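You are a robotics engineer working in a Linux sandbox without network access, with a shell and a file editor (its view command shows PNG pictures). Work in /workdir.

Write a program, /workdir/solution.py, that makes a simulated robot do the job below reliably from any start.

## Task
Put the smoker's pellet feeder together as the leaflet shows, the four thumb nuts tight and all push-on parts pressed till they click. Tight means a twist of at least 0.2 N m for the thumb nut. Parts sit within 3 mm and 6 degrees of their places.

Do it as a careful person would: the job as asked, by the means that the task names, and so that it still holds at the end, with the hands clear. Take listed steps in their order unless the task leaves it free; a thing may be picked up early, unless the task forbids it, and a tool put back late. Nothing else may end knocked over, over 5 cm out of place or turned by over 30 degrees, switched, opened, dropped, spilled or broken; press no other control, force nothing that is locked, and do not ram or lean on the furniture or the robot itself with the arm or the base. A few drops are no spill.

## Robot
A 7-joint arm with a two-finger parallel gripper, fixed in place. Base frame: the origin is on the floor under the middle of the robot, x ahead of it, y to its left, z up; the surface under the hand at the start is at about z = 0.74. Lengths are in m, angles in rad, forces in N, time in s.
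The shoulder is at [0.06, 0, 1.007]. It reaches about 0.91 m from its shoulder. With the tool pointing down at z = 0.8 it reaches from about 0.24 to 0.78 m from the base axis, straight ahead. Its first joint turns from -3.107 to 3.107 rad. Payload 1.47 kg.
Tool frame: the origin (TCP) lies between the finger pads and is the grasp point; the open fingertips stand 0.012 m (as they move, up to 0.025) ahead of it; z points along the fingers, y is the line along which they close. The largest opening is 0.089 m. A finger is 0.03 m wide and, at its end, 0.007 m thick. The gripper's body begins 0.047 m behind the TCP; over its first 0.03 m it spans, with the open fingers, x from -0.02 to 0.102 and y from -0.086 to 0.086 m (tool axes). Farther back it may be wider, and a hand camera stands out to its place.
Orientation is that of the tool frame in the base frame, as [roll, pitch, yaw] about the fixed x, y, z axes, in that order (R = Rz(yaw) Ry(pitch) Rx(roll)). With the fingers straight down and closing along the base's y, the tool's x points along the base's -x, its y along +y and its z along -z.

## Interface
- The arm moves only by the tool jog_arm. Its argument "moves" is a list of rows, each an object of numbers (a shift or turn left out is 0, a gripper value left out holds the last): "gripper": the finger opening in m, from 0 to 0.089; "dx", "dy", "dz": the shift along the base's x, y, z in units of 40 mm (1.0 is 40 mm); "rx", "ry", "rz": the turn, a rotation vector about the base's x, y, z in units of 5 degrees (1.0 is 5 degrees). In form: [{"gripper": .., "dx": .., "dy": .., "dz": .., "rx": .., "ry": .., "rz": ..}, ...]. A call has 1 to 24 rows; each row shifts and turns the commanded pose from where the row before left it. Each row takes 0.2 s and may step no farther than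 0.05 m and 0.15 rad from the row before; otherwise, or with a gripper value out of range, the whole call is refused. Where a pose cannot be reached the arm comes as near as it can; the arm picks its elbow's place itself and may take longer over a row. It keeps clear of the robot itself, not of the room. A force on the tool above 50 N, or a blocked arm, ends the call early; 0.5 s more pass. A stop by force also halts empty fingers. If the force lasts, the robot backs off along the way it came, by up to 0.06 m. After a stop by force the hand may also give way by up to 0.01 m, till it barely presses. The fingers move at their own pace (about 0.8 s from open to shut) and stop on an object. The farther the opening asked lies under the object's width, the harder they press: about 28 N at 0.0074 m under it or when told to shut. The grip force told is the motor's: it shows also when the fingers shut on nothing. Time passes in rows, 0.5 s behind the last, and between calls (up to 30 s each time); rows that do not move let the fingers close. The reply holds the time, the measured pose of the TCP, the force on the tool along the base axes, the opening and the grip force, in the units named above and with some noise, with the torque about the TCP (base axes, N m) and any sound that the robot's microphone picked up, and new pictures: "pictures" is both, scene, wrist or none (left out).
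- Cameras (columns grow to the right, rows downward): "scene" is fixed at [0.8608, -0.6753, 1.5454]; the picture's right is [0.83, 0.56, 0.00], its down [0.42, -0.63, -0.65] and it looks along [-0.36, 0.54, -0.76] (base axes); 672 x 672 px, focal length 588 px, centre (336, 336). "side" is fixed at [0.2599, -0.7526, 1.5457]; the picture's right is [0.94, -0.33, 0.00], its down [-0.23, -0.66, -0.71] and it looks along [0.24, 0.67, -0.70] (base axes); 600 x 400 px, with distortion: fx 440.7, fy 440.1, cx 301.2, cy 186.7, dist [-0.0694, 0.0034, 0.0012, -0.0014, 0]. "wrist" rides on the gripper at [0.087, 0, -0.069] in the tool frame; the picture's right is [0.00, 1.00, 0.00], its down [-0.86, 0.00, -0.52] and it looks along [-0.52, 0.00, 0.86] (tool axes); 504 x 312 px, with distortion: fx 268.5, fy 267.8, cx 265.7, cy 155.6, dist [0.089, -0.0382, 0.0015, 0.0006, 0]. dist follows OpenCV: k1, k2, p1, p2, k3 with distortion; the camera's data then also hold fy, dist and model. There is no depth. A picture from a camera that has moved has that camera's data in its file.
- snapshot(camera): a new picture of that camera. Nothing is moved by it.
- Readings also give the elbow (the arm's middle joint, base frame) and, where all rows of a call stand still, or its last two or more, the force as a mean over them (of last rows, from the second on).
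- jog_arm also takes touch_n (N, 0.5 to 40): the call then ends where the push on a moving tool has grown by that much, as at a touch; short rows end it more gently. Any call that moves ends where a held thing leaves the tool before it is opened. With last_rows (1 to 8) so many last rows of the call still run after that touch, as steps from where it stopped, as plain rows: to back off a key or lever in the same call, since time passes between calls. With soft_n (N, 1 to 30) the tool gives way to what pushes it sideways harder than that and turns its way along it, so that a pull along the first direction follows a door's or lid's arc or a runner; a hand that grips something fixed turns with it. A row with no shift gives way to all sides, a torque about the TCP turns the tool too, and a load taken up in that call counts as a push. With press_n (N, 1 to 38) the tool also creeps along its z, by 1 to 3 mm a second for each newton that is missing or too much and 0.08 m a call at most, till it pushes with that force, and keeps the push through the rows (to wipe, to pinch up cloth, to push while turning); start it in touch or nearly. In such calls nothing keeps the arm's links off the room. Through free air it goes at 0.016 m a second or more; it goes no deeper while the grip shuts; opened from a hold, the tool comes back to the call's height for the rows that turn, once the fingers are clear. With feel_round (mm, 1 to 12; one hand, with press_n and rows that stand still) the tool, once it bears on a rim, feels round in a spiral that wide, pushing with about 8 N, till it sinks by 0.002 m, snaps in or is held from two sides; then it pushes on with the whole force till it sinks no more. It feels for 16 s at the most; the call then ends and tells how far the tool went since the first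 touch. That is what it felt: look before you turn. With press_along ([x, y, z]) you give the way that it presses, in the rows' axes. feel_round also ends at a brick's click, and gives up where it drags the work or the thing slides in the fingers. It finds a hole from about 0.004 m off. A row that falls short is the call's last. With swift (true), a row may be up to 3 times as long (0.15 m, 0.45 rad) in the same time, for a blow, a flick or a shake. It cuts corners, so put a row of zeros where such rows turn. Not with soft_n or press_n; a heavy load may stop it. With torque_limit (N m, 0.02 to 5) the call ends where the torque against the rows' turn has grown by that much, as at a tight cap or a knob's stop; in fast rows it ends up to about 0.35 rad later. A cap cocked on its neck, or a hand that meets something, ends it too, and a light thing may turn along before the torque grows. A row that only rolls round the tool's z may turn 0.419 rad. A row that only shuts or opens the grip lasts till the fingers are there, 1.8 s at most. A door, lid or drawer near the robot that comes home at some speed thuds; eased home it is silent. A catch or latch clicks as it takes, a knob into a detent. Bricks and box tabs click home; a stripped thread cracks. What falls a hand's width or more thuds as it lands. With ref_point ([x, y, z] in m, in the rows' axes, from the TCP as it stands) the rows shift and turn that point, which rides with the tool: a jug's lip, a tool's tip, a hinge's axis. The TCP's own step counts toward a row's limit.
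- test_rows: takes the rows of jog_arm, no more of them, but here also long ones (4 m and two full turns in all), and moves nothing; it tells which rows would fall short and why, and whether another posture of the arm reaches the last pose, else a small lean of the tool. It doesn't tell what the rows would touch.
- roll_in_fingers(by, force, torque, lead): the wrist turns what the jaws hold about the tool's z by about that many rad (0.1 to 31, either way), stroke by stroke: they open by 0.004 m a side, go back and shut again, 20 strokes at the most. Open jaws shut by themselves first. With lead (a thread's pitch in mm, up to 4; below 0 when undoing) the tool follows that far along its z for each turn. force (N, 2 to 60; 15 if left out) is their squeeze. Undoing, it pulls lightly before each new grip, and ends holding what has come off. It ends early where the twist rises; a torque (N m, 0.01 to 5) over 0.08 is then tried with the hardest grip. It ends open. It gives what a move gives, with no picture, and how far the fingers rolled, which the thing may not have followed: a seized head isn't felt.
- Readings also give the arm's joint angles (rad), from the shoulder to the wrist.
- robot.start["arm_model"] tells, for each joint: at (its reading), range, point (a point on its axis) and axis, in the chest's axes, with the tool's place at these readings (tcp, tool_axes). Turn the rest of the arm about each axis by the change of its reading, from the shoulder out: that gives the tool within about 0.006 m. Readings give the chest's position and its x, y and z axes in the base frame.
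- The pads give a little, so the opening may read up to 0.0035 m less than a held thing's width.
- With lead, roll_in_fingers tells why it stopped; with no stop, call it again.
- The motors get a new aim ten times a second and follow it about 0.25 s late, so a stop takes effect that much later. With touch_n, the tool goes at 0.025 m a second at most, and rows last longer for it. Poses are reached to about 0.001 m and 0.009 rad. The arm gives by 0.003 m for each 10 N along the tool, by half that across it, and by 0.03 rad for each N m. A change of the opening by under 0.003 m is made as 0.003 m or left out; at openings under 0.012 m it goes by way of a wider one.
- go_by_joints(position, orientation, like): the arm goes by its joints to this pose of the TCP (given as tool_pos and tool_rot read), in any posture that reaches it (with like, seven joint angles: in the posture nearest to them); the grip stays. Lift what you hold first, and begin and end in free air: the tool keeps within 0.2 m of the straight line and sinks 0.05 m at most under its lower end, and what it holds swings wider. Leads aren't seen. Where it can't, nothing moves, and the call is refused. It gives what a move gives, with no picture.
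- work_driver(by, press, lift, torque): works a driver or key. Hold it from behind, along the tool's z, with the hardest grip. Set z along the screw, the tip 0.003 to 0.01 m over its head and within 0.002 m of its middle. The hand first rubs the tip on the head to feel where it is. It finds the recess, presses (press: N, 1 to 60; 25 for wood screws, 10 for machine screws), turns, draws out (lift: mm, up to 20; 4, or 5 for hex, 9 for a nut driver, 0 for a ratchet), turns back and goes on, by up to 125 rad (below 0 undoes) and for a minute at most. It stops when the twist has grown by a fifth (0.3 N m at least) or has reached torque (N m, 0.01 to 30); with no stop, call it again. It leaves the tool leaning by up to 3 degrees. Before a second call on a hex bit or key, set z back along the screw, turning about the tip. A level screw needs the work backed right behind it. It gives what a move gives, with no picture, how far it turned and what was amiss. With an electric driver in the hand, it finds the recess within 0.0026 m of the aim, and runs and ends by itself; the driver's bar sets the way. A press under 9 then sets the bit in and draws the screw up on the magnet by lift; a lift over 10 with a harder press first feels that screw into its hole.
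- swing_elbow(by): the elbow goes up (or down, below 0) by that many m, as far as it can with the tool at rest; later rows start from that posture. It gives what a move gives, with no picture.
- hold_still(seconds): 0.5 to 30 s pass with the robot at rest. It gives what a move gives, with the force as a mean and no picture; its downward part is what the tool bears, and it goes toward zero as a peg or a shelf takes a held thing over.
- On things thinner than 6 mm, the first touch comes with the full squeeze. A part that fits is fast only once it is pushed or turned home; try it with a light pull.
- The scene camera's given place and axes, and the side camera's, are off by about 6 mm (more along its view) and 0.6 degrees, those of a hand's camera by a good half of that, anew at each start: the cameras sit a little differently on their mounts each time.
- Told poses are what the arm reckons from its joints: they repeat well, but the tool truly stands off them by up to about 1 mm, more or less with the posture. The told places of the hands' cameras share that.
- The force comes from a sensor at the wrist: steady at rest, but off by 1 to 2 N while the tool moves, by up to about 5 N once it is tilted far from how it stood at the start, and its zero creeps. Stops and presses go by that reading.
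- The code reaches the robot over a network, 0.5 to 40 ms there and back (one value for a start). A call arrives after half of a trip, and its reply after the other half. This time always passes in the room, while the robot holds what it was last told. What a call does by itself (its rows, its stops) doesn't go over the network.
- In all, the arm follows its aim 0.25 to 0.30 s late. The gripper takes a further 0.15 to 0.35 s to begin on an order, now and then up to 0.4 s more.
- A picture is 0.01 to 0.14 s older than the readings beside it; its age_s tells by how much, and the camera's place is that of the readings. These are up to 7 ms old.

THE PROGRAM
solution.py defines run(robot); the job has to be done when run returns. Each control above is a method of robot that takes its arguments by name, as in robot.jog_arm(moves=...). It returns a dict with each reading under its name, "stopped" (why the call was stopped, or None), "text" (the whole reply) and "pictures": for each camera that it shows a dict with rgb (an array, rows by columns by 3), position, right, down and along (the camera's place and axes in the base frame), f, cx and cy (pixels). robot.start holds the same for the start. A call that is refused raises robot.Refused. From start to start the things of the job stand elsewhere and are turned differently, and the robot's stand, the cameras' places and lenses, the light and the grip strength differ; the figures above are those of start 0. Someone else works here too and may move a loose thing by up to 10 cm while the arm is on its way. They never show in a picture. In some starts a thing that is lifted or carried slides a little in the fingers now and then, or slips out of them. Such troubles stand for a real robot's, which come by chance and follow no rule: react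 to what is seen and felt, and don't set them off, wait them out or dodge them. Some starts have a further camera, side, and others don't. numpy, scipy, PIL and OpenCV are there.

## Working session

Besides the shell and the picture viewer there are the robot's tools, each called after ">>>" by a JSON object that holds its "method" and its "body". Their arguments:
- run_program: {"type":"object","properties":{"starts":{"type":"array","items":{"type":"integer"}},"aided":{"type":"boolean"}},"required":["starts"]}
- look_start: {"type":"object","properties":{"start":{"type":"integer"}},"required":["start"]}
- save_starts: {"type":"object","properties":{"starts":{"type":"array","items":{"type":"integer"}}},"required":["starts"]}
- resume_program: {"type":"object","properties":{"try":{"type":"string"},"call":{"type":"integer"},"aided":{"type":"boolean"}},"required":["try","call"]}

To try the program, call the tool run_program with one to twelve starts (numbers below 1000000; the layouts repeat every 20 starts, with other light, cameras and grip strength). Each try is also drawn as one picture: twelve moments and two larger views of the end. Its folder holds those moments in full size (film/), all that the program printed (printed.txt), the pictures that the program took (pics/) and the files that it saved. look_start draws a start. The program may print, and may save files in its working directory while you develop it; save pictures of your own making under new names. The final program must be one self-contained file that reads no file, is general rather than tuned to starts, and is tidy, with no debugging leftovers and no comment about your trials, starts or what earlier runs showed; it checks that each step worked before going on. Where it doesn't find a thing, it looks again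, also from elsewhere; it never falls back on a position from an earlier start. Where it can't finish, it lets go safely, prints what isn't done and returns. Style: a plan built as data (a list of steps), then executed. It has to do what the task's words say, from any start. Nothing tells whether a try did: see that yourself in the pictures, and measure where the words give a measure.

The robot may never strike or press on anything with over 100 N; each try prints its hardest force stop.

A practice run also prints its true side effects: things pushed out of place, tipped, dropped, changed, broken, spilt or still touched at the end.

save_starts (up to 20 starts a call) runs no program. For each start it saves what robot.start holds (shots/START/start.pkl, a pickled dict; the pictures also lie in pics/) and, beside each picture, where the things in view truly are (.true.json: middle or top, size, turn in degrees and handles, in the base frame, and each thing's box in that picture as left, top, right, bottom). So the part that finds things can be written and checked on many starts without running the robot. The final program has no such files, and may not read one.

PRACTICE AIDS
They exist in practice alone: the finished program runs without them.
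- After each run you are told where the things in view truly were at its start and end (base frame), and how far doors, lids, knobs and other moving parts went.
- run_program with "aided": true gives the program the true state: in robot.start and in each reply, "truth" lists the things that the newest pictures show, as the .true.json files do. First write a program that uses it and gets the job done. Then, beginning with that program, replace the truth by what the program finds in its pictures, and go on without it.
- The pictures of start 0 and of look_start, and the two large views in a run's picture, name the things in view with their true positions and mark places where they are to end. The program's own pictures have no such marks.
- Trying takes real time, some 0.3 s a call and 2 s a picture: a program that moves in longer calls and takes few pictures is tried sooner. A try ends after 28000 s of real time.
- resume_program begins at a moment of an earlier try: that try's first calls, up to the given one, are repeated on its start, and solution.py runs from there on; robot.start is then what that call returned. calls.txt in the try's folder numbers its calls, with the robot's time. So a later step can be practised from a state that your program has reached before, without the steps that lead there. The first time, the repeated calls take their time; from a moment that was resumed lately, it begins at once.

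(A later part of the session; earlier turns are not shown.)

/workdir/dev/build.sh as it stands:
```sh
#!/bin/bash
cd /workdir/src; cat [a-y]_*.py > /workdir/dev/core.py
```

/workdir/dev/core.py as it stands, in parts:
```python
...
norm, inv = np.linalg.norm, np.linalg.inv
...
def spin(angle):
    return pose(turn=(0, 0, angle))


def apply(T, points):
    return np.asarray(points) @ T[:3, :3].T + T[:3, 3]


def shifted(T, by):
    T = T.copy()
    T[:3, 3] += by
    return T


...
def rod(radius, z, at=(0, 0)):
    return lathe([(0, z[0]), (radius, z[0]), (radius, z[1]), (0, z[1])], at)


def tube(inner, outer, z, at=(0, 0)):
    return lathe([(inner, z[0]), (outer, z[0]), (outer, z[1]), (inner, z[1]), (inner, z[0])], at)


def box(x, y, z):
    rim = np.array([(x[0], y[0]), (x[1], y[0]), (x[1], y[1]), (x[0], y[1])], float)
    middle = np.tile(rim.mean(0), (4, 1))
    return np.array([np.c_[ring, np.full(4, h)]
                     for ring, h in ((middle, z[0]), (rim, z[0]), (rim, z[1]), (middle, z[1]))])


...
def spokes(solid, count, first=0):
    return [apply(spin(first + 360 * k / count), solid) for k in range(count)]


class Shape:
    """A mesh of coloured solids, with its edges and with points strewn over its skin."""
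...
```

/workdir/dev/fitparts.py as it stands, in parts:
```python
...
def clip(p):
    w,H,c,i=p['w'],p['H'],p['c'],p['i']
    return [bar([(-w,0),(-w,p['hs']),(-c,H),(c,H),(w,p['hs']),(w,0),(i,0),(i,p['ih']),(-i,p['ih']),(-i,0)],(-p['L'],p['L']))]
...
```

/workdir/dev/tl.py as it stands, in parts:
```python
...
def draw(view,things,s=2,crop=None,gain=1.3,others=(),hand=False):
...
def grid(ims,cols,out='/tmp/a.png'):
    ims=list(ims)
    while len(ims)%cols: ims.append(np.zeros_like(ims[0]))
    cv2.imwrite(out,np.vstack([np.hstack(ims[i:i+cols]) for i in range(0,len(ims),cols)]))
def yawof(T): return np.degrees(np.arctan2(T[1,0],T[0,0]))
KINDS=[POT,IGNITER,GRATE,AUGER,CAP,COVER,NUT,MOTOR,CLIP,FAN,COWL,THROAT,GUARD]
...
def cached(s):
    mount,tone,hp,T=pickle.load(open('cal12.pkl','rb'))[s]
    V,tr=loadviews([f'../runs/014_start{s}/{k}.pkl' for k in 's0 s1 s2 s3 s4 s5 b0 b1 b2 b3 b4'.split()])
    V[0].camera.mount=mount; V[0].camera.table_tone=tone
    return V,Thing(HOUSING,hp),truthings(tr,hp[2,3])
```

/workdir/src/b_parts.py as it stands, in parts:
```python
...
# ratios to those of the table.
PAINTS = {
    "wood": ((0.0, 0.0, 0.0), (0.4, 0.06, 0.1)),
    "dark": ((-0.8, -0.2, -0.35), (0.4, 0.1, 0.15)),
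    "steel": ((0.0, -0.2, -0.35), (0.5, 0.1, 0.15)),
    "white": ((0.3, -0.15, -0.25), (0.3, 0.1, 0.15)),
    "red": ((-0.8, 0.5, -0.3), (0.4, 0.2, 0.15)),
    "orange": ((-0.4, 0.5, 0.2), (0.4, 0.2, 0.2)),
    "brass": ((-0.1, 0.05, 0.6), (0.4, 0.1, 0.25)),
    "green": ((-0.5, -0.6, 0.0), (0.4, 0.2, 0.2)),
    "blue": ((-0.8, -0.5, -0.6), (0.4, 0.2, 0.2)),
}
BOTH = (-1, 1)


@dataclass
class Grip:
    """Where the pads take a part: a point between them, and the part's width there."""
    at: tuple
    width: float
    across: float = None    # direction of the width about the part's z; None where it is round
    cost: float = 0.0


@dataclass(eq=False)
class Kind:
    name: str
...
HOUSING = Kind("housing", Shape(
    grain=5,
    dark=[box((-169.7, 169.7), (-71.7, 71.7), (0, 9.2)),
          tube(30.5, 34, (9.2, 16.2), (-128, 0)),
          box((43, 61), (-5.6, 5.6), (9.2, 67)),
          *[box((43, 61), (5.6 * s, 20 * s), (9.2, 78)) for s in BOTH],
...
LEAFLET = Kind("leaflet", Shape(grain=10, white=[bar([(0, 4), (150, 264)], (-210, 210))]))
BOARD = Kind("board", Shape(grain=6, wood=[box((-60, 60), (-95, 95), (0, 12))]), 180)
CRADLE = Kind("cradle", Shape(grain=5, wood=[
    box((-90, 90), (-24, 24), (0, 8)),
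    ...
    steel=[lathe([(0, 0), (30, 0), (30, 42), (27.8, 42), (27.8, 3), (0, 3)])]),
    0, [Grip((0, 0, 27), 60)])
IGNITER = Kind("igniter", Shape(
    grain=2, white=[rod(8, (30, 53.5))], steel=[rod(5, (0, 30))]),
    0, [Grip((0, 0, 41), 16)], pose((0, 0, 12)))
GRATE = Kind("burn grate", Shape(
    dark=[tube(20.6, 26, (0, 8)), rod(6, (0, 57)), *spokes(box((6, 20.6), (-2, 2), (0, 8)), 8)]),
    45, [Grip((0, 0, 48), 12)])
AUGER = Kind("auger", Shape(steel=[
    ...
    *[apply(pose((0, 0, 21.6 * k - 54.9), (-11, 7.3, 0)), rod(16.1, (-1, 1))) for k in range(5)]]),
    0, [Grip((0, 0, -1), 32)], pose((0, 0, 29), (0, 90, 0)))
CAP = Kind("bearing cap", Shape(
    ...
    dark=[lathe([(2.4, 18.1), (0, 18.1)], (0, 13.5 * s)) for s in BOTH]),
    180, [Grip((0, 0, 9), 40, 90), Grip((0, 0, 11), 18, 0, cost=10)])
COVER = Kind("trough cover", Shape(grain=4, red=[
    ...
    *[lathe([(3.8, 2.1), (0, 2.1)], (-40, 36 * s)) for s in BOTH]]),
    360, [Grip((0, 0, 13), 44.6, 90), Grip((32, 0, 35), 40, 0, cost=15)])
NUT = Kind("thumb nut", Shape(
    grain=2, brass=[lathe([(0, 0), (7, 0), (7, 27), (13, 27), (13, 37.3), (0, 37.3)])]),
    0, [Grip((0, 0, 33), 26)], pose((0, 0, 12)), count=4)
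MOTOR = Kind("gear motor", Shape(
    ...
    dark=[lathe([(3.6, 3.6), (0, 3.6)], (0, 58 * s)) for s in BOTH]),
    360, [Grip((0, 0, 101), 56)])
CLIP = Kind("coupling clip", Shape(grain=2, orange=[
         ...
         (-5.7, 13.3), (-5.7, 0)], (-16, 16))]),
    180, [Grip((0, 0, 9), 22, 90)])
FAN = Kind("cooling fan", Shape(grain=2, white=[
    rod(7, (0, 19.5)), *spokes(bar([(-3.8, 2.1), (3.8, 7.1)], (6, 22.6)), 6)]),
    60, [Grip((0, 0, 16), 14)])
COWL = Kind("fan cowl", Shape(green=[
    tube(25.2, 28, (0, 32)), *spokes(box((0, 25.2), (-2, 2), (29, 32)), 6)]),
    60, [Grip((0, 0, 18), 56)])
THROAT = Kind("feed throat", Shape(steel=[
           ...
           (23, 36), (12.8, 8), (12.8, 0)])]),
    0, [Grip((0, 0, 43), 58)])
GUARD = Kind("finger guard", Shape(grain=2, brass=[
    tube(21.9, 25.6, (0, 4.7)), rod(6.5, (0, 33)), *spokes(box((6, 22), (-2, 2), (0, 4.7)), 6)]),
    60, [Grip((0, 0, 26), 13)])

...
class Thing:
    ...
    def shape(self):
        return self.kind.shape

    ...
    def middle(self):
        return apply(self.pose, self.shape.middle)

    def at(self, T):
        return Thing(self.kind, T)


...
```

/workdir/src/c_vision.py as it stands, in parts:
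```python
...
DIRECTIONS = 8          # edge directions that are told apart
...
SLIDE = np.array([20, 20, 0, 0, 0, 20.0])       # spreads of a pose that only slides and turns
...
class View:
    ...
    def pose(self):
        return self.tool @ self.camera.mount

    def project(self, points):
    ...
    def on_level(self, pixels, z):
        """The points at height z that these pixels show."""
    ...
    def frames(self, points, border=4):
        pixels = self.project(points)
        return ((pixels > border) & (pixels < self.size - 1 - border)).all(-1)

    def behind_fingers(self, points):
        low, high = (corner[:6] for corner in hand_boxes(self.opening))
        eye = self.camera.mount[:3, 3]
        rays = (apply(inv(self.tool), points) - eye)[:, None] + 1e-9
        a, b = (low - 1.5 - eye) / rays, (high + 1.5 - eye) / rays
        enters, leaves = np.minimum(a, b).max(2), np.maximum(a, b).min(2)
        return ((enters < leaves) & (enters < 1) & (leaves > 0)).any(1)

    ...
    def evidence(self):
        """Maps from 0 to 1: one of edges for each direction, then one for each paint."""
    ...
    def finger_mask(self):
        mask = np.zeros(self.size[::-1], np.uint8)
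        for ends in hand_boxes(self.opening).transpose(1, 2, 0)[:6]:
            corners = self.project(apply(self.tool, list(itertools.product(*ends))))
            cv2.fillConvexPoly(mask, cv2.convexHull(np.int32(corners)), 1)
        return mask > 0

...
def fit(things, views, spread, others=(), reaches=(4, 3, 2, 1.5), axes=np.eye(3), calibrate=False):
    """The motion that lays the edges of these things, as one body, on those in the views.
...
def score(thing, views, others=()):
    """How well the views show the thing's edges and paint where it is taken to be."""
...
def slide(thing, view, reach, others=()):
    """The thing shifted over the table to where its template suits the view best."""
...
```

```bash
cd /workdir/runs; cat 011_start0/printed.txt | cut -c1-175 | awk 'NR<32 || NR>68' | head -70; cat 010_start0/printed.txt | cut -c1-330 | head -30
```

```text
nut grip 445.6 p [ 495.7 -358.6  805.7] F [-0.6, 0.1, 0.6] M [-0.02, -0.05, 0.01] w 0.0261 27.8  
nut lift 447.5 p [ 496.1 -358.3  840.6] F [0.0, 0.4, -0.5] M [-0.06, -0.01, 0.0] w 0.0261 27.6  
nut seat tcp [606.1  58.2 863.7]
 above 456.0 p [606.3  58.2 883.5] F [0.4, 0.7, -0.3] M [-0.1, 0.07, 0.01] w 0.0261 28.1  
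 touch 458.0 p [606.4  58.  875.5] F [-0.1, -0.1, 0.0] M [0.02, -0.01, 0.01] w 0.0261 28.0 stopped in row 7: the force on the tool changed by 
 stroke0 461.0 p [606.   58.4 875.3] F [0.1, -0.3, -0.3] M [0.05, 0.02, 0.01] w 0.0261 27.8  
 stroke1 467.2 p [606.1  57.7 875.1] F [1.0, -2.1, 2.6] M [0.06, -0.14, -0.02] w 0.0261 27.5  
 stroke2 473.4 p [606.3  57.7 874.2] F [-0.4, 0.2, 2.9] M [0.01, 0.09, 0.04] w 0.0257 28.1  
 stroke3 479.4 p [606.2  57.6 873. ] F [0.1, -0.2, 0.9] M [0.03, 0.07, 0.04] w 0.0257 27.6  
 stroke4 485.6 p [606.2  57.7 873.2] F [-0.6, -0.1, 2.9] M [0.0, 0.03, 0.03] w 0.0261 28.1  
 stroke5 491.8 p [606.1  57.6 871.9] F [1.7, -1.7, 0.5] M [0.0, 0.02, -0.01] w 0.0257 28.5  
 stroke6 498.2 p [606.1  57.7 871.1] F [-0.1, -0.1, 3.2] M [-0.01, 0.04, 0.03] w 0.0257 28.6  
 stroke7 504.4 p [605.9  57.6 870.3] F [1.0, -2.2, 3.0] M [-0.03, 0.03, 0.03] w 0.0261 27.9  
 stroke8 510.4 p [606.   58.2 869.9] F [-0.3, 0.5, 3.9] M [-0.01, 0.04, 0.04] w 0.0257 28.4  
 stroke9 516.6 p [605.9  57.8 868.3] F [0.2, 0.2, 0.6] M [0.01, 0.06, 0.0] w 0.0257 27.6  
 stroke10 522.8 p [606.   57.5 867.1] F [1.7, -2.1, 0.9] M [0.02, 0.04, -0.01] w 0.0261 28.1  
 stroke11 528.8 p [606.2  57.7 867. ] F [-0.4, -0.1, 2.7] M [0.02, 0.07, 0.03] w 0.0257 28.1  
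 stroke12 535.0 p [606.3  57.4 866.3] F [2.1, -2.2, 3.0] M [0.04, 0.1, 0.03] w 0.0257 27.9  
 stroke13 541.2 p [606.   57.8 865.5] F [-0.5, -0.3, 1.0] M [0.02, -0.05, 0.03] w 0.0261 27.9  
 stroke14 547.2 p [606.2  57.5 863.9] F [-0.2, -0.2, 0.7] M [0.04, 0.03, 0.03] w 0.0261 27.6  
 stroke15 552.7 p [606.5  57.7 864.2] F [-0.2, 0.4, 0.9] M [0.01, -0.03, -0.27] w 0.0257 27.6 stopped in row 6: the torque grew by the amount as 
 tight 553.8 p [606.6  57.7 864.2] F [0.4, 0.9, 0.6] M [0.0, 0.03, -0.18] w 0.0257 28.0 stopped in row 3: the torque grew by the amount as 
[-3.14, -0.002, -0.061]
 tight 554.8 p [606.6  57.7 864.2] F [0.5, 0.3, 0.6] M [0.0, 0.07, -0.21] w 0.0257 27.7 stopped in row 3: the torque grew by the amount as 
[-3.14, -0.002, -0.08]
 open 556.0 p [606.6  57.7 864.2] F [0.2, -0.1, 0.8] M [0.02, 0.03, 0.01] w 0.0356 0.0  
motor grip 572.0 p [ 699.8 -250.2  857.9] F [0.1, -0.8, 1.0] M [-0.01, -0.36, -0.02] w 0.0554 27.7  
motor lift 573.8 p [ 699.6 -249.7  892.7] F [0.5, 0.0, -4.8] M [0.01, 0.07, 0.01] w 0.0554 27.6  
motor seat tcp [ 570.1 -127.8  866.9]
 above 580.9 p [ 570.2 -128.1  890.7] F [0.4, -0.1, -4.9] M [0.03, 0.05, 0.01] w 0.0554 28.6  
 touch 584.5 p [ 570.1 -128.   866.9] F [0.0, 0.4, -4.3] M [-0.06, -0.1, 0.01] w 0.0554 27.8 stopped in row 15: the force on the tool changed b 
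 stroke29 741.0 p [ 628.  -128.2  812.2] F [2.2, -2.1, 0.8] M [0.08, -0.04, 0.01] w 0.0261 27.9  
 stroke30 745.2 p [ 628.  -128.3  812. ] F [1.6, -2.2, 0.6] M [0.01, -0.05, 0.01] w 0.0261 28.1  
 stroke31 749.2 p [ 628.1 -128.8  812.2] F [1.2, -1.9, 2.4] M [-0.03, -0.02, 0.01] w 0.0261 28.1  
 stroke32 753.2 p [ 628.  -128.6  812. ] F [2.1, -1.8, 0.6] M [-0.08, -0.01, 0.03] w 0.0257 27.8  
 stroke33 757.2 p [ 627.5 -128.2  811.8] F [1.8, -2.3, 0.4] M [0.07, -0.05, 0.0] w 0.0257 27.8  
 stroke34 761.2 p [ 627.4 -128.2  811.8] F [1.9, -1.8, 0.6] M [0.0, -0.07, 0.02] w 0.0261 28.0  
 stroke35 765.4 p [ 627.8 -128.1  812.3] F [2.0, -2.4, 0.0] M [-0.02, -0.07, 0.02] w 0.0261 27.5  
 stroke36 769.6 p [ 627.9 -128.1  812.6] F [1.2, -2.3, 2.6] M [0.0, -0.02, 0.02] w 0.0257 28.0  
 stroke37 773.6 p [ 628.  -128.2  812.2] F [2.3, -2.3, 0.5] M [0.01, -0.03, 0.01] w 0.0257 27.8  
 stroke38 777.8 p [ 627.8 -128.4  811.7] F [2.2, -2.0, 0.4] M [0.0, 0.01, 0.03] w 0.0261 28.2  
 stroke39 781.6 p [ 627.5 -128.1  812.4] F [1.9, -2.3, 0.9] M [-0.03, -0.07, 0.02] w 0.0261 28.1  
 stroke40 785.6 p [ 627.6 -127.9  812.2] F [1.9, -2.7, 0.8] M [-0.01, -0.05, 0.02] w 0.0261 27.6  
 stroke41 789.7 p [ 627.4 -127.8  812.3] F [2.3, -2.0, 0.3] M [-0.01, -0.04, 0.03] w 0.0257 28.6  
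 stroke42 793.7 p [ 627.5 -127.9  812.6] F [1.0, -2.4, 2.1] M [0.04, 0.01, 0.03] w 0.0257 27.9  
 stroke43 797.8 p [ 626.5 -128.   811.9] F [-2.0, 0.3, 1.2] M [-0.03, 0.07, -0.09] w 0.0257 28.1 stopped in row 3: the torque grew by the amount as 
 tight 801.0 p [ 626.7 -127.8  811.9] F [-1.0, 0.0, 0.7] M [-0.01, -0.05, -0.15] w 0.0257 28.0 stopped in row 6: the torque grew by the amount as 
[3.138, 0.004, -0.197]
 tight 802.1 p [ 626.7 -127.8  811.9] F [-0.2, 0.6, 0.1] M [-0.07, -0.04, -0.16] w 0.0257 27.9 stopped in row 3: the torque grew by the amount as 
[3.138, 0.004, -0.227]
 open 803.3 p [ 626.7 -127.8  811.9] F [-0.2, 0.3, 0.2] M [-0.04, -0.03, 0.0] w 0.0356 0.0  
nut grip 220.9 p [ 491.7 -418.5  805.7] F [-0.4, -0.5, 0.2] M [0.02, -0.05, 0.01] w 0.0261 27.8  
nut lift 222.8 p [ 491.6 -418.2  841.3] F [-0.2, -0.1, -0.6] M [0.02, -0.03, 0.0] w 0.0261 27.8  
nut seat tcp [534.1  58.2 863.7]
 above 233.2 p [534.1  58.5 883.9] F [-0.3, -0.2, -0.6] M [0.03, -0.04, 0.01] w 0.0261 28.2  
 touch 235.6 p [534.1  57.9 870.6] F [0.0, -0.1, 0.7] M [0.03, -0.03, 0.0] w 0.0261 28.1 stopped in row 9: the force on the tool changed by 
press5 237.8 p [534.   57.9 870.6] F [-0.7, -1.5, 4.0] M [0.03, 0.01, 0.02] w 0.0261 28.0  
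roll 244.4 p [533.7  58.  867.8] F [0.0, -0.1, 0.5] M [0.03, 0.0, 0.01] w 0.0389 0.0  {'fingers rolled': 0.995, 'strokes': 1}
[-3.136, -0.002, -1.002] 1.162
roll 251.2 p [534.1  58.1 867.6] F [-0.3, 0.2, 0.4] M [-0.03, -0.04, 0.01] w 0.0389 0.0  {'fingers rolled': 0.995, 'strokes': 1}
[-3.137, 0.003, -2.002] 2.149
roll 265.4 p [534.5  59.  867.4] F [0.1, -0.1, 0.6] M [0.02, 0.01, 0.0] w 0.0389 0.0  {'fingers rolled': 0.995, 'strokes': 2}
[-3.14, 0.003, -1.938] 2.082
roll 316.2 p [534.1  56.9 866.2] F [-0.1, 0.2, 0.8] M [-0.02, 0.0, 0.01] w 0.0389 0.0  {'fingers rolled': 12.008, 'strokes': 5}
[-3.129, -0.012, -1.365] 1.503
roll 366.2 p [533.7  58.7 863.6] F [-0.1, 0.4, 0.5] M [-0.05, -0.02, 0.0] w 0.0389 0.1  {'fingers rolled': 12.008, 'strokes': 5}
[3.14, -0.024, -0.801] 0.953
roll 432.9 p [534.8  58.3 859.9] F [-0.1, 0.5, 0.4] M [-0.06, -0.01, 0.01] w 0.0389 0.0 the twist at the wrist rose to the torque asked fo {'fingers rolled': 11.362, 'strokes': 8}
[3.119, -0.012, 0.236] -0.072
```

```bash
cd /workdir/dev; cat > t2.py <<'E'
from tl import *
ims=[]
for s in (3,6):
    V,h,T=cached(s)
    ims+=[draw(v,[],s=1,gain=1.1) for v in (V[1],V[2],V[3],V[0],V[5],V[4])]
grid(ims,3)
E
python3 t2.py
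```

```text
(no output)
```

View /tmp/a.png

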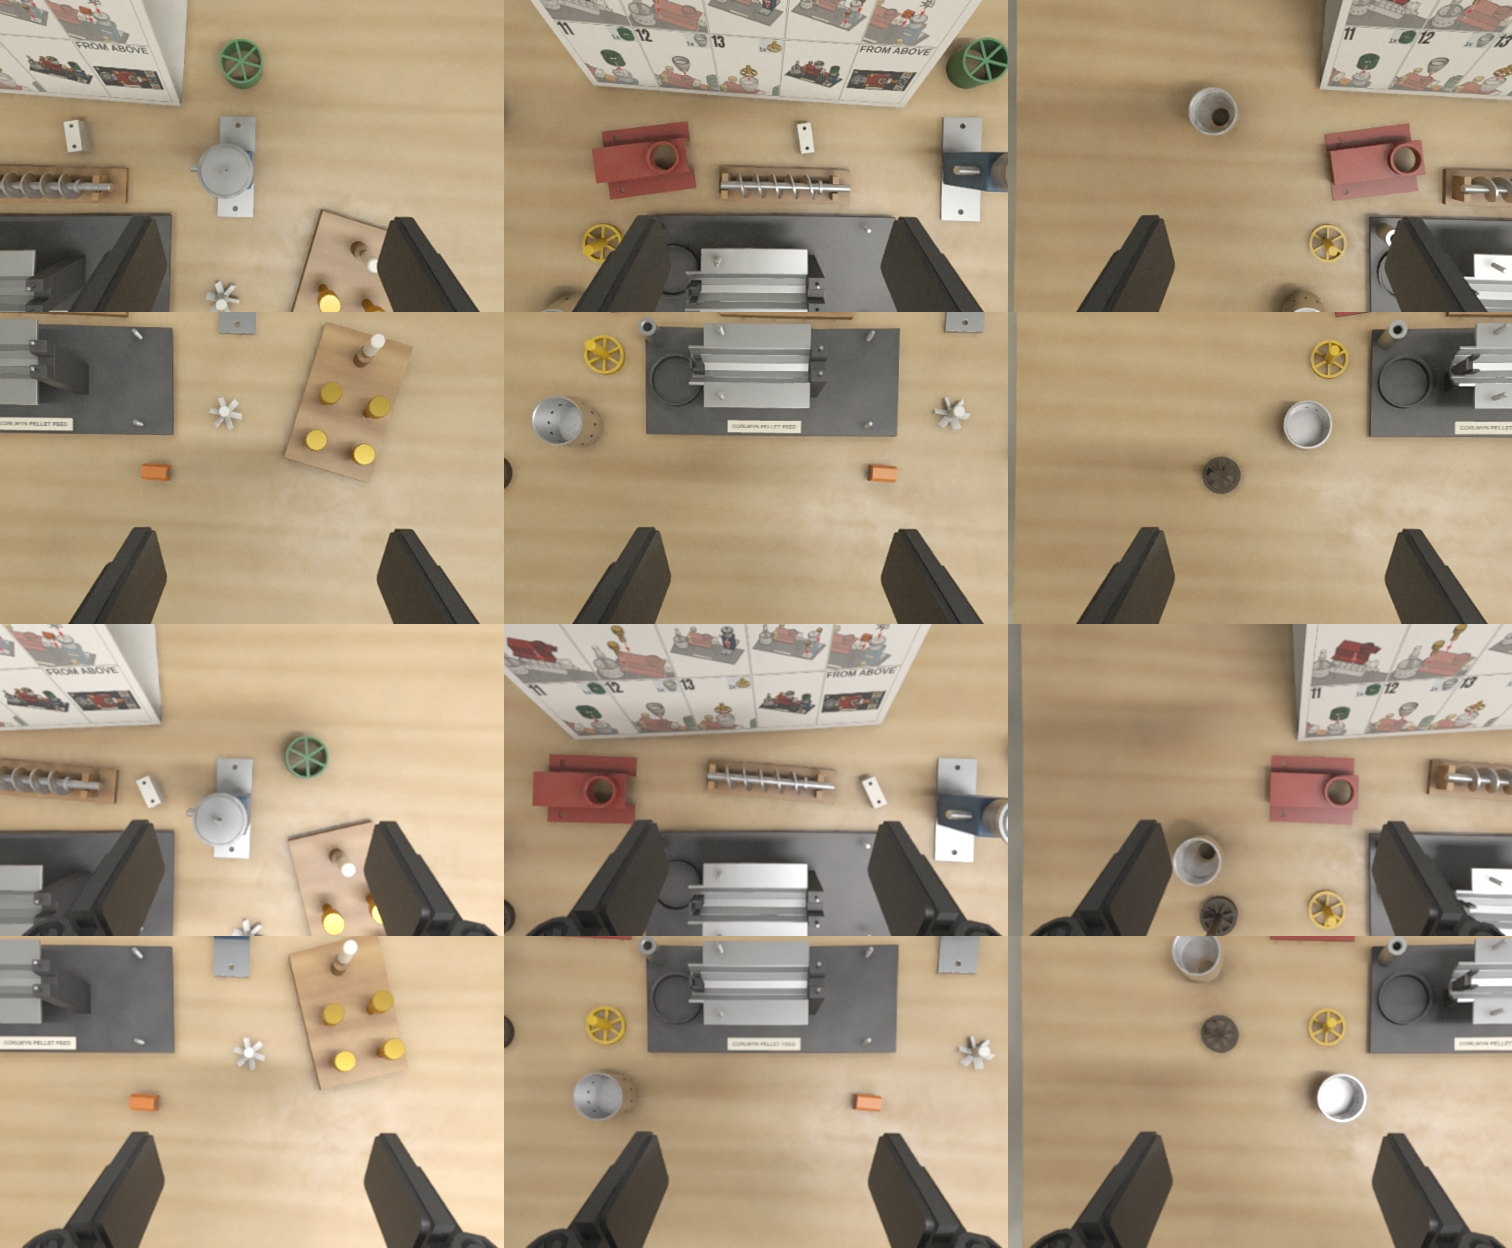

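```bash
cd /workdir; python3 - <<'E'
import re
p='src/b_parts.py'; s=open(p).read()
a=s.index('PAINTS = {'); b=s.index('BOTH =')
s=s[:a]+'''PAINTS = {
    "wood": ((0.0, 0.0, 0.0), (0.3, 0.04, 0.06)),
    "dark": ((-0.55, -0.12, -0.23), (0.3, 0.04, 0.06)),
    "iron": ((-0.75, -0.03, -0.1), (0.25, 0.04, 0.06)),
    "steel": ((0.0, -0.12, -0.2), (0.4, 0.05, 0.07)),
    "white": ((0.25, -0.1, -0.17), (0.3, 0.04, 0.06)),
    "red": ((-0.55, 0.45, -0.15), (0.35, 0.15, 0.08)),
    "orange": ((-0.25, 0.33, 0.2), (0.35, 0.1, 0.14)),
    "brass": ((-0.2, 0.08, 0.47), (0.4, 0.08, 0.2)),
    "green": ((-0.5, -0.3, 0.05), (0.35, 0.12, 0.06)),
    "blue": ((-0.55, -0.2, -0.3), (0.35, 0.08, 0.08)),
}
'''+s[b:]
a=s.index('@dataclass\nclass Grip'); b=s.index('@dataclass(eq=False)\nclass Kind')
s=s[:a]+'''@dataclass
class Grip:
    """Where the pads take a part."""
    at: tuple               # a point between the pads
    width: float
    depth: float            # how far the fingertips reach past that point
    across: float = None    # direction of the width about the part's z; None where it is round
    cost: float = 0.0


'''+s[b:]
for o,n in (
 ('Grip((0, 0, 27), 60)','Grip((0, 0, 31), 60, 9)'),
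 ('Grip((0, 0, 41), 16)','Grip((0, 0, 45), 16, 9)'),
 ('Grip((0, 0, 48), 12)','Grip((0, 0, 50), 12, 9)'),
 ('Grip((0, 0, -1), 32)','Grip((0, 0, -1), 32, 3)'),
 ('Grip((0, 0, 9), 40, 90), Grip((0, 0, 11), 18, 0, cost=10)','Grip((0, 0, 9), 40, 6, 90), Grip((0, 0, 9), 18, 6, 0, cost=5)'),
 ('[Grip((0, 0, 13), 44.6, 90), Grip((32, 0, 35), 40, 0, cost=15)]','[Grip((0, 0, 17), 44.6, 9, 90),\n          *[Grip((32, 0, 35), 40, 7.5, a, cost=15 + abs(a) / 3) for a in (0, -15, 15)]]'),
 ('Grip((0, 0, 33), 26)','Grip((0, 0, 33), 26, 5)'),
 ('Grip((0, 0, 101), 56)','Grip((0, 0, 106), 56, 10)'),
 ('Grip((0, 0, 9), 22, 90)','Grip((0, 0, 9), 22, 6, 90)'),
 ('Grip((0, 0, 16), 14)','Grip((0, 0, 15), 14, 5)'),
 ('Grip((0, 0, 18), 56)','Grip((0, 0, 18), 56, 11)'),
 ('Grip((0, 0, 43), 58)','Grip((0, 0, 44), 58, 9)'),
 ('Grip((0, 0, 26), 13)','Grip((0, 0, 26), 13, 6)'),
 ('    dark=[tube(20.6, 26','    iron=[tube(20.6, 26'),
 ('box((0, 25.2), (-2, 2), (29, 32))','box((0, 25.2), (-1.5, 1.5), (29, 32))'),
 ('box((6, 22), (-2, 2), (0, 4.7))','box((6, 22), (-1.5, 1.5), (0.7, 4))'),
 ('rod(6.5, (0, 33)), *spokes(box((6, 22)','rod(6.5, (0, 33)),\n    *spokes(box((6, 22)'),
 ('BOARD = Kind("board", Shape(grain=6, wood=[box((-60, 60), (-95, 95), (0, 12))]), 180)','BOARD = Kind("board", Shape(grain=6, wood=[\n    box((-60, 60), (-95, 95), (0, 12)), tube(5.5, 11, (12, 30), (0, 60))]))'),
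 ):
    assert o in s,o
    s=s.replace(o,n)
open(p,'w').write(s)
E
cat > src/d_search.py <<'E'
# ---------------------------------------------------------------- searching

def seeds(sample, views, known, most):
    """Places outside the known things where the views show the sample's paint, each with the
    view that looks at it most squarely."""
    paints = np.unique(sample.shape.skin_paints) + DIRECTIONS
    found = []
    for view in views:
        clue = view.evidence()[paints].max(0) * ~view.finger_mask()
        for thing in known:
            outline = view.project(apply(thing.pose, thing.shape.cloud))
            cv2.fillConvexPoly(clue, cv2.convexHull(np.int32(outline)), 0)
        size = sample.shape.radius * view.camera.focal[0] / (view.pose[2, 3] - sample.middle[2])
        clue = cv2.GaussianBlur(clue, (0, 0), 0.35 * size, borderType=cv2.BORDER_CONSTANT)
        rows, columns = np.nonzero((clue == cv2.dilate(clue, np.ones((9, 9)))) & (clue > 0.12))
        for row, column in zip(rows, columns):
            place = view.on_level((column, row), sample.middle[2])
            found.append((-clue[row, column] * view.merit(place), place, view))
    kept = []
    for _, place, view in sorted(found, key=lambda seed: seed[0]):
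        if all(norm(place - other) > 0.7 * sample.shape.radius for other, _ in kept):
            kept.append((place, view))
    return kept[:most]


def best_near(kind, stand, place, view, known, reach):
    """The best match of a thing that stands like this, turned any way, near a place."""
    period = kind.period if stand[2, 2] > 0.99 else 360
    step = np.clip(900 / kind.shape.radius, 10, 20)
    tries = []
    for yaw in np.arange(0, max(period, 1), step):
        thing = Thing(kind, spin(yaw) @ stand)
        thing.pose = shifted(thing.pose, (place - thing.middle) * (1, 1, 0))
        tries.append(slide(thing, view, reach, known))
    return max(tries, key=lambda thing: thing.score)


def polish(thing, views, others, reaches=(4, 3, 2, 1.5)):
    """The thing fitted on the table to the views that show it, with its score."""
    views = [view for view in views if view.frames(thing.middle)]
    thing = thing.at(fit([thing], views, SLIDE, others, reaches) @ thing.pose)
    thing.score = score(thing, views, others)
    return thing


def hunt(kind, stand, views, known, most=4):
    """Where things of this kind seem to be, the likeliest first."""
    found = []
    for place, view in seeds(Thing(kind, stand), views, known, most):
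        size = kind.shape.radius * view.camera.focal[0] / norm(view.pose[:3, 3] - place)
        thing = best_near(kind, stand, place, view, known, int(4 + 0.5 * size))
        found.append(polish(slide(thing, view, 4, known), views, known))
    return sorted(found, key=lambda thing: -thing.score)


def overlap(a, b):
    """Whether two things would take up the same place on the table."""
    cells = [set(map(tuple, np.round(apply(t.pose, t.shape.skin)[:, :2] / 8))) for t in (a, b)]
    return len(cells[0] & cells[1]) > 0.3 * min(map(len, cells))
E
python3 - <<'E'
p='/workdir/src/c_vision.py'; s=open(p).read()
s=s.replace('''    def behind_fingers(self, points):''','''    def merit(self, point):
        """1 for a point in the middle of the picture, less toward its border."""
        return 1 - 0.6 * (np.abs(2 * self.project(point) / self.size - 1) ** 2).max()

    def behind_fingers(self, points):''')
open(p,'w').write(s)
E
cd dev; ./build.sh; cat > t3.py <<'E'
from tl import *
import sys
for s in map(int,sys.argv[1:]):
    V,h,T=cached(s); t0=time.time()
    lv=pose((0,0,740))
    H=hunt(HOUSING,lv,V[:6],[],3); print(s,'housing',[(t.pose[:2,3].round(),round(yawof(t.pose)),round(t.score,2)) for t in H],round(time.time()-t0,1)); t0=time.time()
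    L=hunt(LEAFLET,lv,V[:6],H[:1],3); print(s,'leaflet',[(t.pose[:2,3].round(),round(yawof(t.pose)),round(t.score,2)) for t in L],round(time.time()-t0,1))
    for k in KINDS:
        t0=time.time(); C=hunt(k,lv@k.stand,V[:6],[H[0],L[0]],k.count+5)
        def err(t): 
            o=min([o for o in T if o.kind is k],key=lambda o:norm(o.middle-t.middle)); p=k.period
            return norm(o.middle-t.middle), ((yawof(t.pose@inv(o.pose))+p/2)%p-p/2 if p else 0)
        print('  %-14s'%k.name,' '.join('%.2f(%.0f,%.0f)'%(t.score,*err(t)) for t in C),round(time.time()-t0,1))
E
OMP_NUM_THREADS=1 python3 t3.py 0 6
```

```text
0 housing [(array([569.,  -0.]), -90, 0.79), (array([883.,  42.]), 89, 0.47), (array([877., -32.]), -91, 0.43)] 7.8
0 leaflet [(array([794.,  -8.]), -90, 0.3), (array([788.,  58.]), -90, 0.3)] 3.6
  fire pot       0.67(1,0) 0.50(210,0) 0.44(513,0) 0.35(493,0) 0.32(531,0) 0.21(460,0) 0.5
  igniter        0.56(626,0) 0.44(206,0) 0.43(240,0) 0.40(209,0) 0.40(802,0) 0.35(300,0) 0.3
  burn grate     0.62(2,0) 0.36(344,-9) 0.35(445,-18) 0.34(364,-1) 0.31(147,-7) 0.27(254,-8) 1.0
  auger          0.59(220,0) 0.55(2,0) 0.41(281,0) 0.35(242,0) 0.30(404,0) 0.21(180,0) 4.0
  bearing cap    0.70(1,-0) 0.47(117,-77) 0.41(211,23) 0.39(429,-14) 0.38(113,71) 0.36(130,-48) 0.7
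  trough cover   0.79(0,-0) 0.21(215,173) 0.19(173,165) 0.18(642,92) 0.15(254,21) 3.0
  thumb nut      0.80(1,0) 0.78(0,0) 0.77(0,0) 0.77(1,0) 0.40(638,0) 0.39(620,0) 0.34(620,0) 0.29(76,0) 0.23(54,0) 0.6
  gear motor     0.76(0,0) 0.65(456,167) 0.25(301,-109) 0.24(489,-58) 0.21(664,54) 0.16(120,-15) 4.5
  coupling clip  0.77(0,-0) 0.45(556,30) 0.44(622,32) 0.44(589,28) 0.39(514,30) 0.37(561,-60) 0.7
  cooling fan    0.38(211,-12) 0.37(188,12) 0.33(110,-28) 0.32(135,-15) 0.29(464,-13) 0.22(166,14) 0.5
  fan cowl       0.79(1,-0) 0.23(624,-17) 0.22(481,28) 0.22(495,-20) 0.22(370,-15) 0.13(652,3) 0.9
  feed throat    0.61(1,0) 0.59(203,0) 0.42(674,0) 0.30(687,0) 0.28(648,0) 0.22(590,0) 0.6
  finger guard   0.80(1,0) 0.42(650,2) 0.38(723,2) 0.37(642,-7) 0.36(718,29) 0.26(638,25) 0.8
6 housing [(array([570.,   1.]), -90, 0.77), (array([851.,  91.]), -88, 0.43), (array([ 565., -211.]), -180, 0.16)] 6.7
6 leaflet [(array([780.,  59.]), -87, 0.77)] 2.1
  fire pot       0.66(1,0) 0.45(252,0) 0.41(508,0) 0.38(570,0) 0.34(525,0) 0.15(509,0) 0.4
  igniter        0.50(648,0) 0.47(165,0) 0.40(148,0) 0.37(194,0) 0.36(774,0) 0.31(171,0) 0.3
  burn grate     0.61(2,-1) 0.36(364,5) 0.32(81,-21) 0.27(372,8) 0.23(243,-10) 0.16(657,3) 0.8
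  auger          0.52(6,0) 0.41(167,0) 0.36(260,0) 0.34(185,0) 0.28(342,0) 0.24(448,0) 3.7
  bearing cap    0.47(116,44) 0.40(435,-58) 0.39(240,89) 0.35(473,30) 0.35(119,41) 0.34(122,7) 0.6
  trough cover   0.76(1,1) 0.6
  thumb nut      0.77(2,0) 0.75(2,0) 0.74(2,0) 0.73(1,0) 0.45(590,0) 0.43(618,0) 0.42(490,0) 0.34(480,0) 0.30(326,0) 0.6
  gear motor     0.74(0,0) 0.41(221,-174) 0.23(503,-110) 0.19(698,-110) 0.17(117,40) 0.15(284,155) 4.9
  coupling clip  0.71(1,-3) 0.51(510,4) 0.50(459,-2) 0.48(522,-0) 0.44(461,-88) 0.43(484,2) 0.8
  cooling fan    0.71(1,1) 0.41(218,-27) 0.37(189,-19) 0.34(486,29) 0.34(474,14) 0.28(143,6) 0.5
  fan cowl       0.77(0,0) 0.26(760,-7) 0.23(418,-25) 0.18(767,19) 0.18(650,-23) 0.13(624,15) 0.7
  feed throat    0.59(2,0) 0.58(249,0) 0.47(642,0) 0.34(647,0) 0.34(590,0) 0.20(687,0) 0.7
  finger guard   0.76(2,-0) 0.41(677,19) 0.40(694,3) 0.37(627,-6) 0.35(343,24) 0.27(612,-17) 0.8
```

```bash
cd /workdir/dev; cat > t2.py <<'E'
from tl import *
ims=[]
for s in (0,5):
    V,h,T=cached(s)
    L=hunt(LEAFLET,pose((0,0,740)),V[:6],[h],3); print([(t.pose[:2,3].round(),round(yawof(t.pose)),round(t.score,2)) for t in L])
    ims+=[draw(v,L[:1],s=1,gain=1.1) for v in (V[1],V[2],V[3])]
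    ims+=[np.uint8(255*np.dstack([v.evidence()[8+4],v.evidence()[8+3],v.evidence()[:8].max(0)])) for v in (V[1],V[2],V[3])]
grid(ims,3)
E
python3 t2.py
```

```text
[(array([794.,  -8.]), -90, 0.3), (array([788.,  58.]), -90, 0.3)]
[(array([782.,  -7.]), -90, 0.3), (array([777.,  65.]), -90, 0.3)]
```

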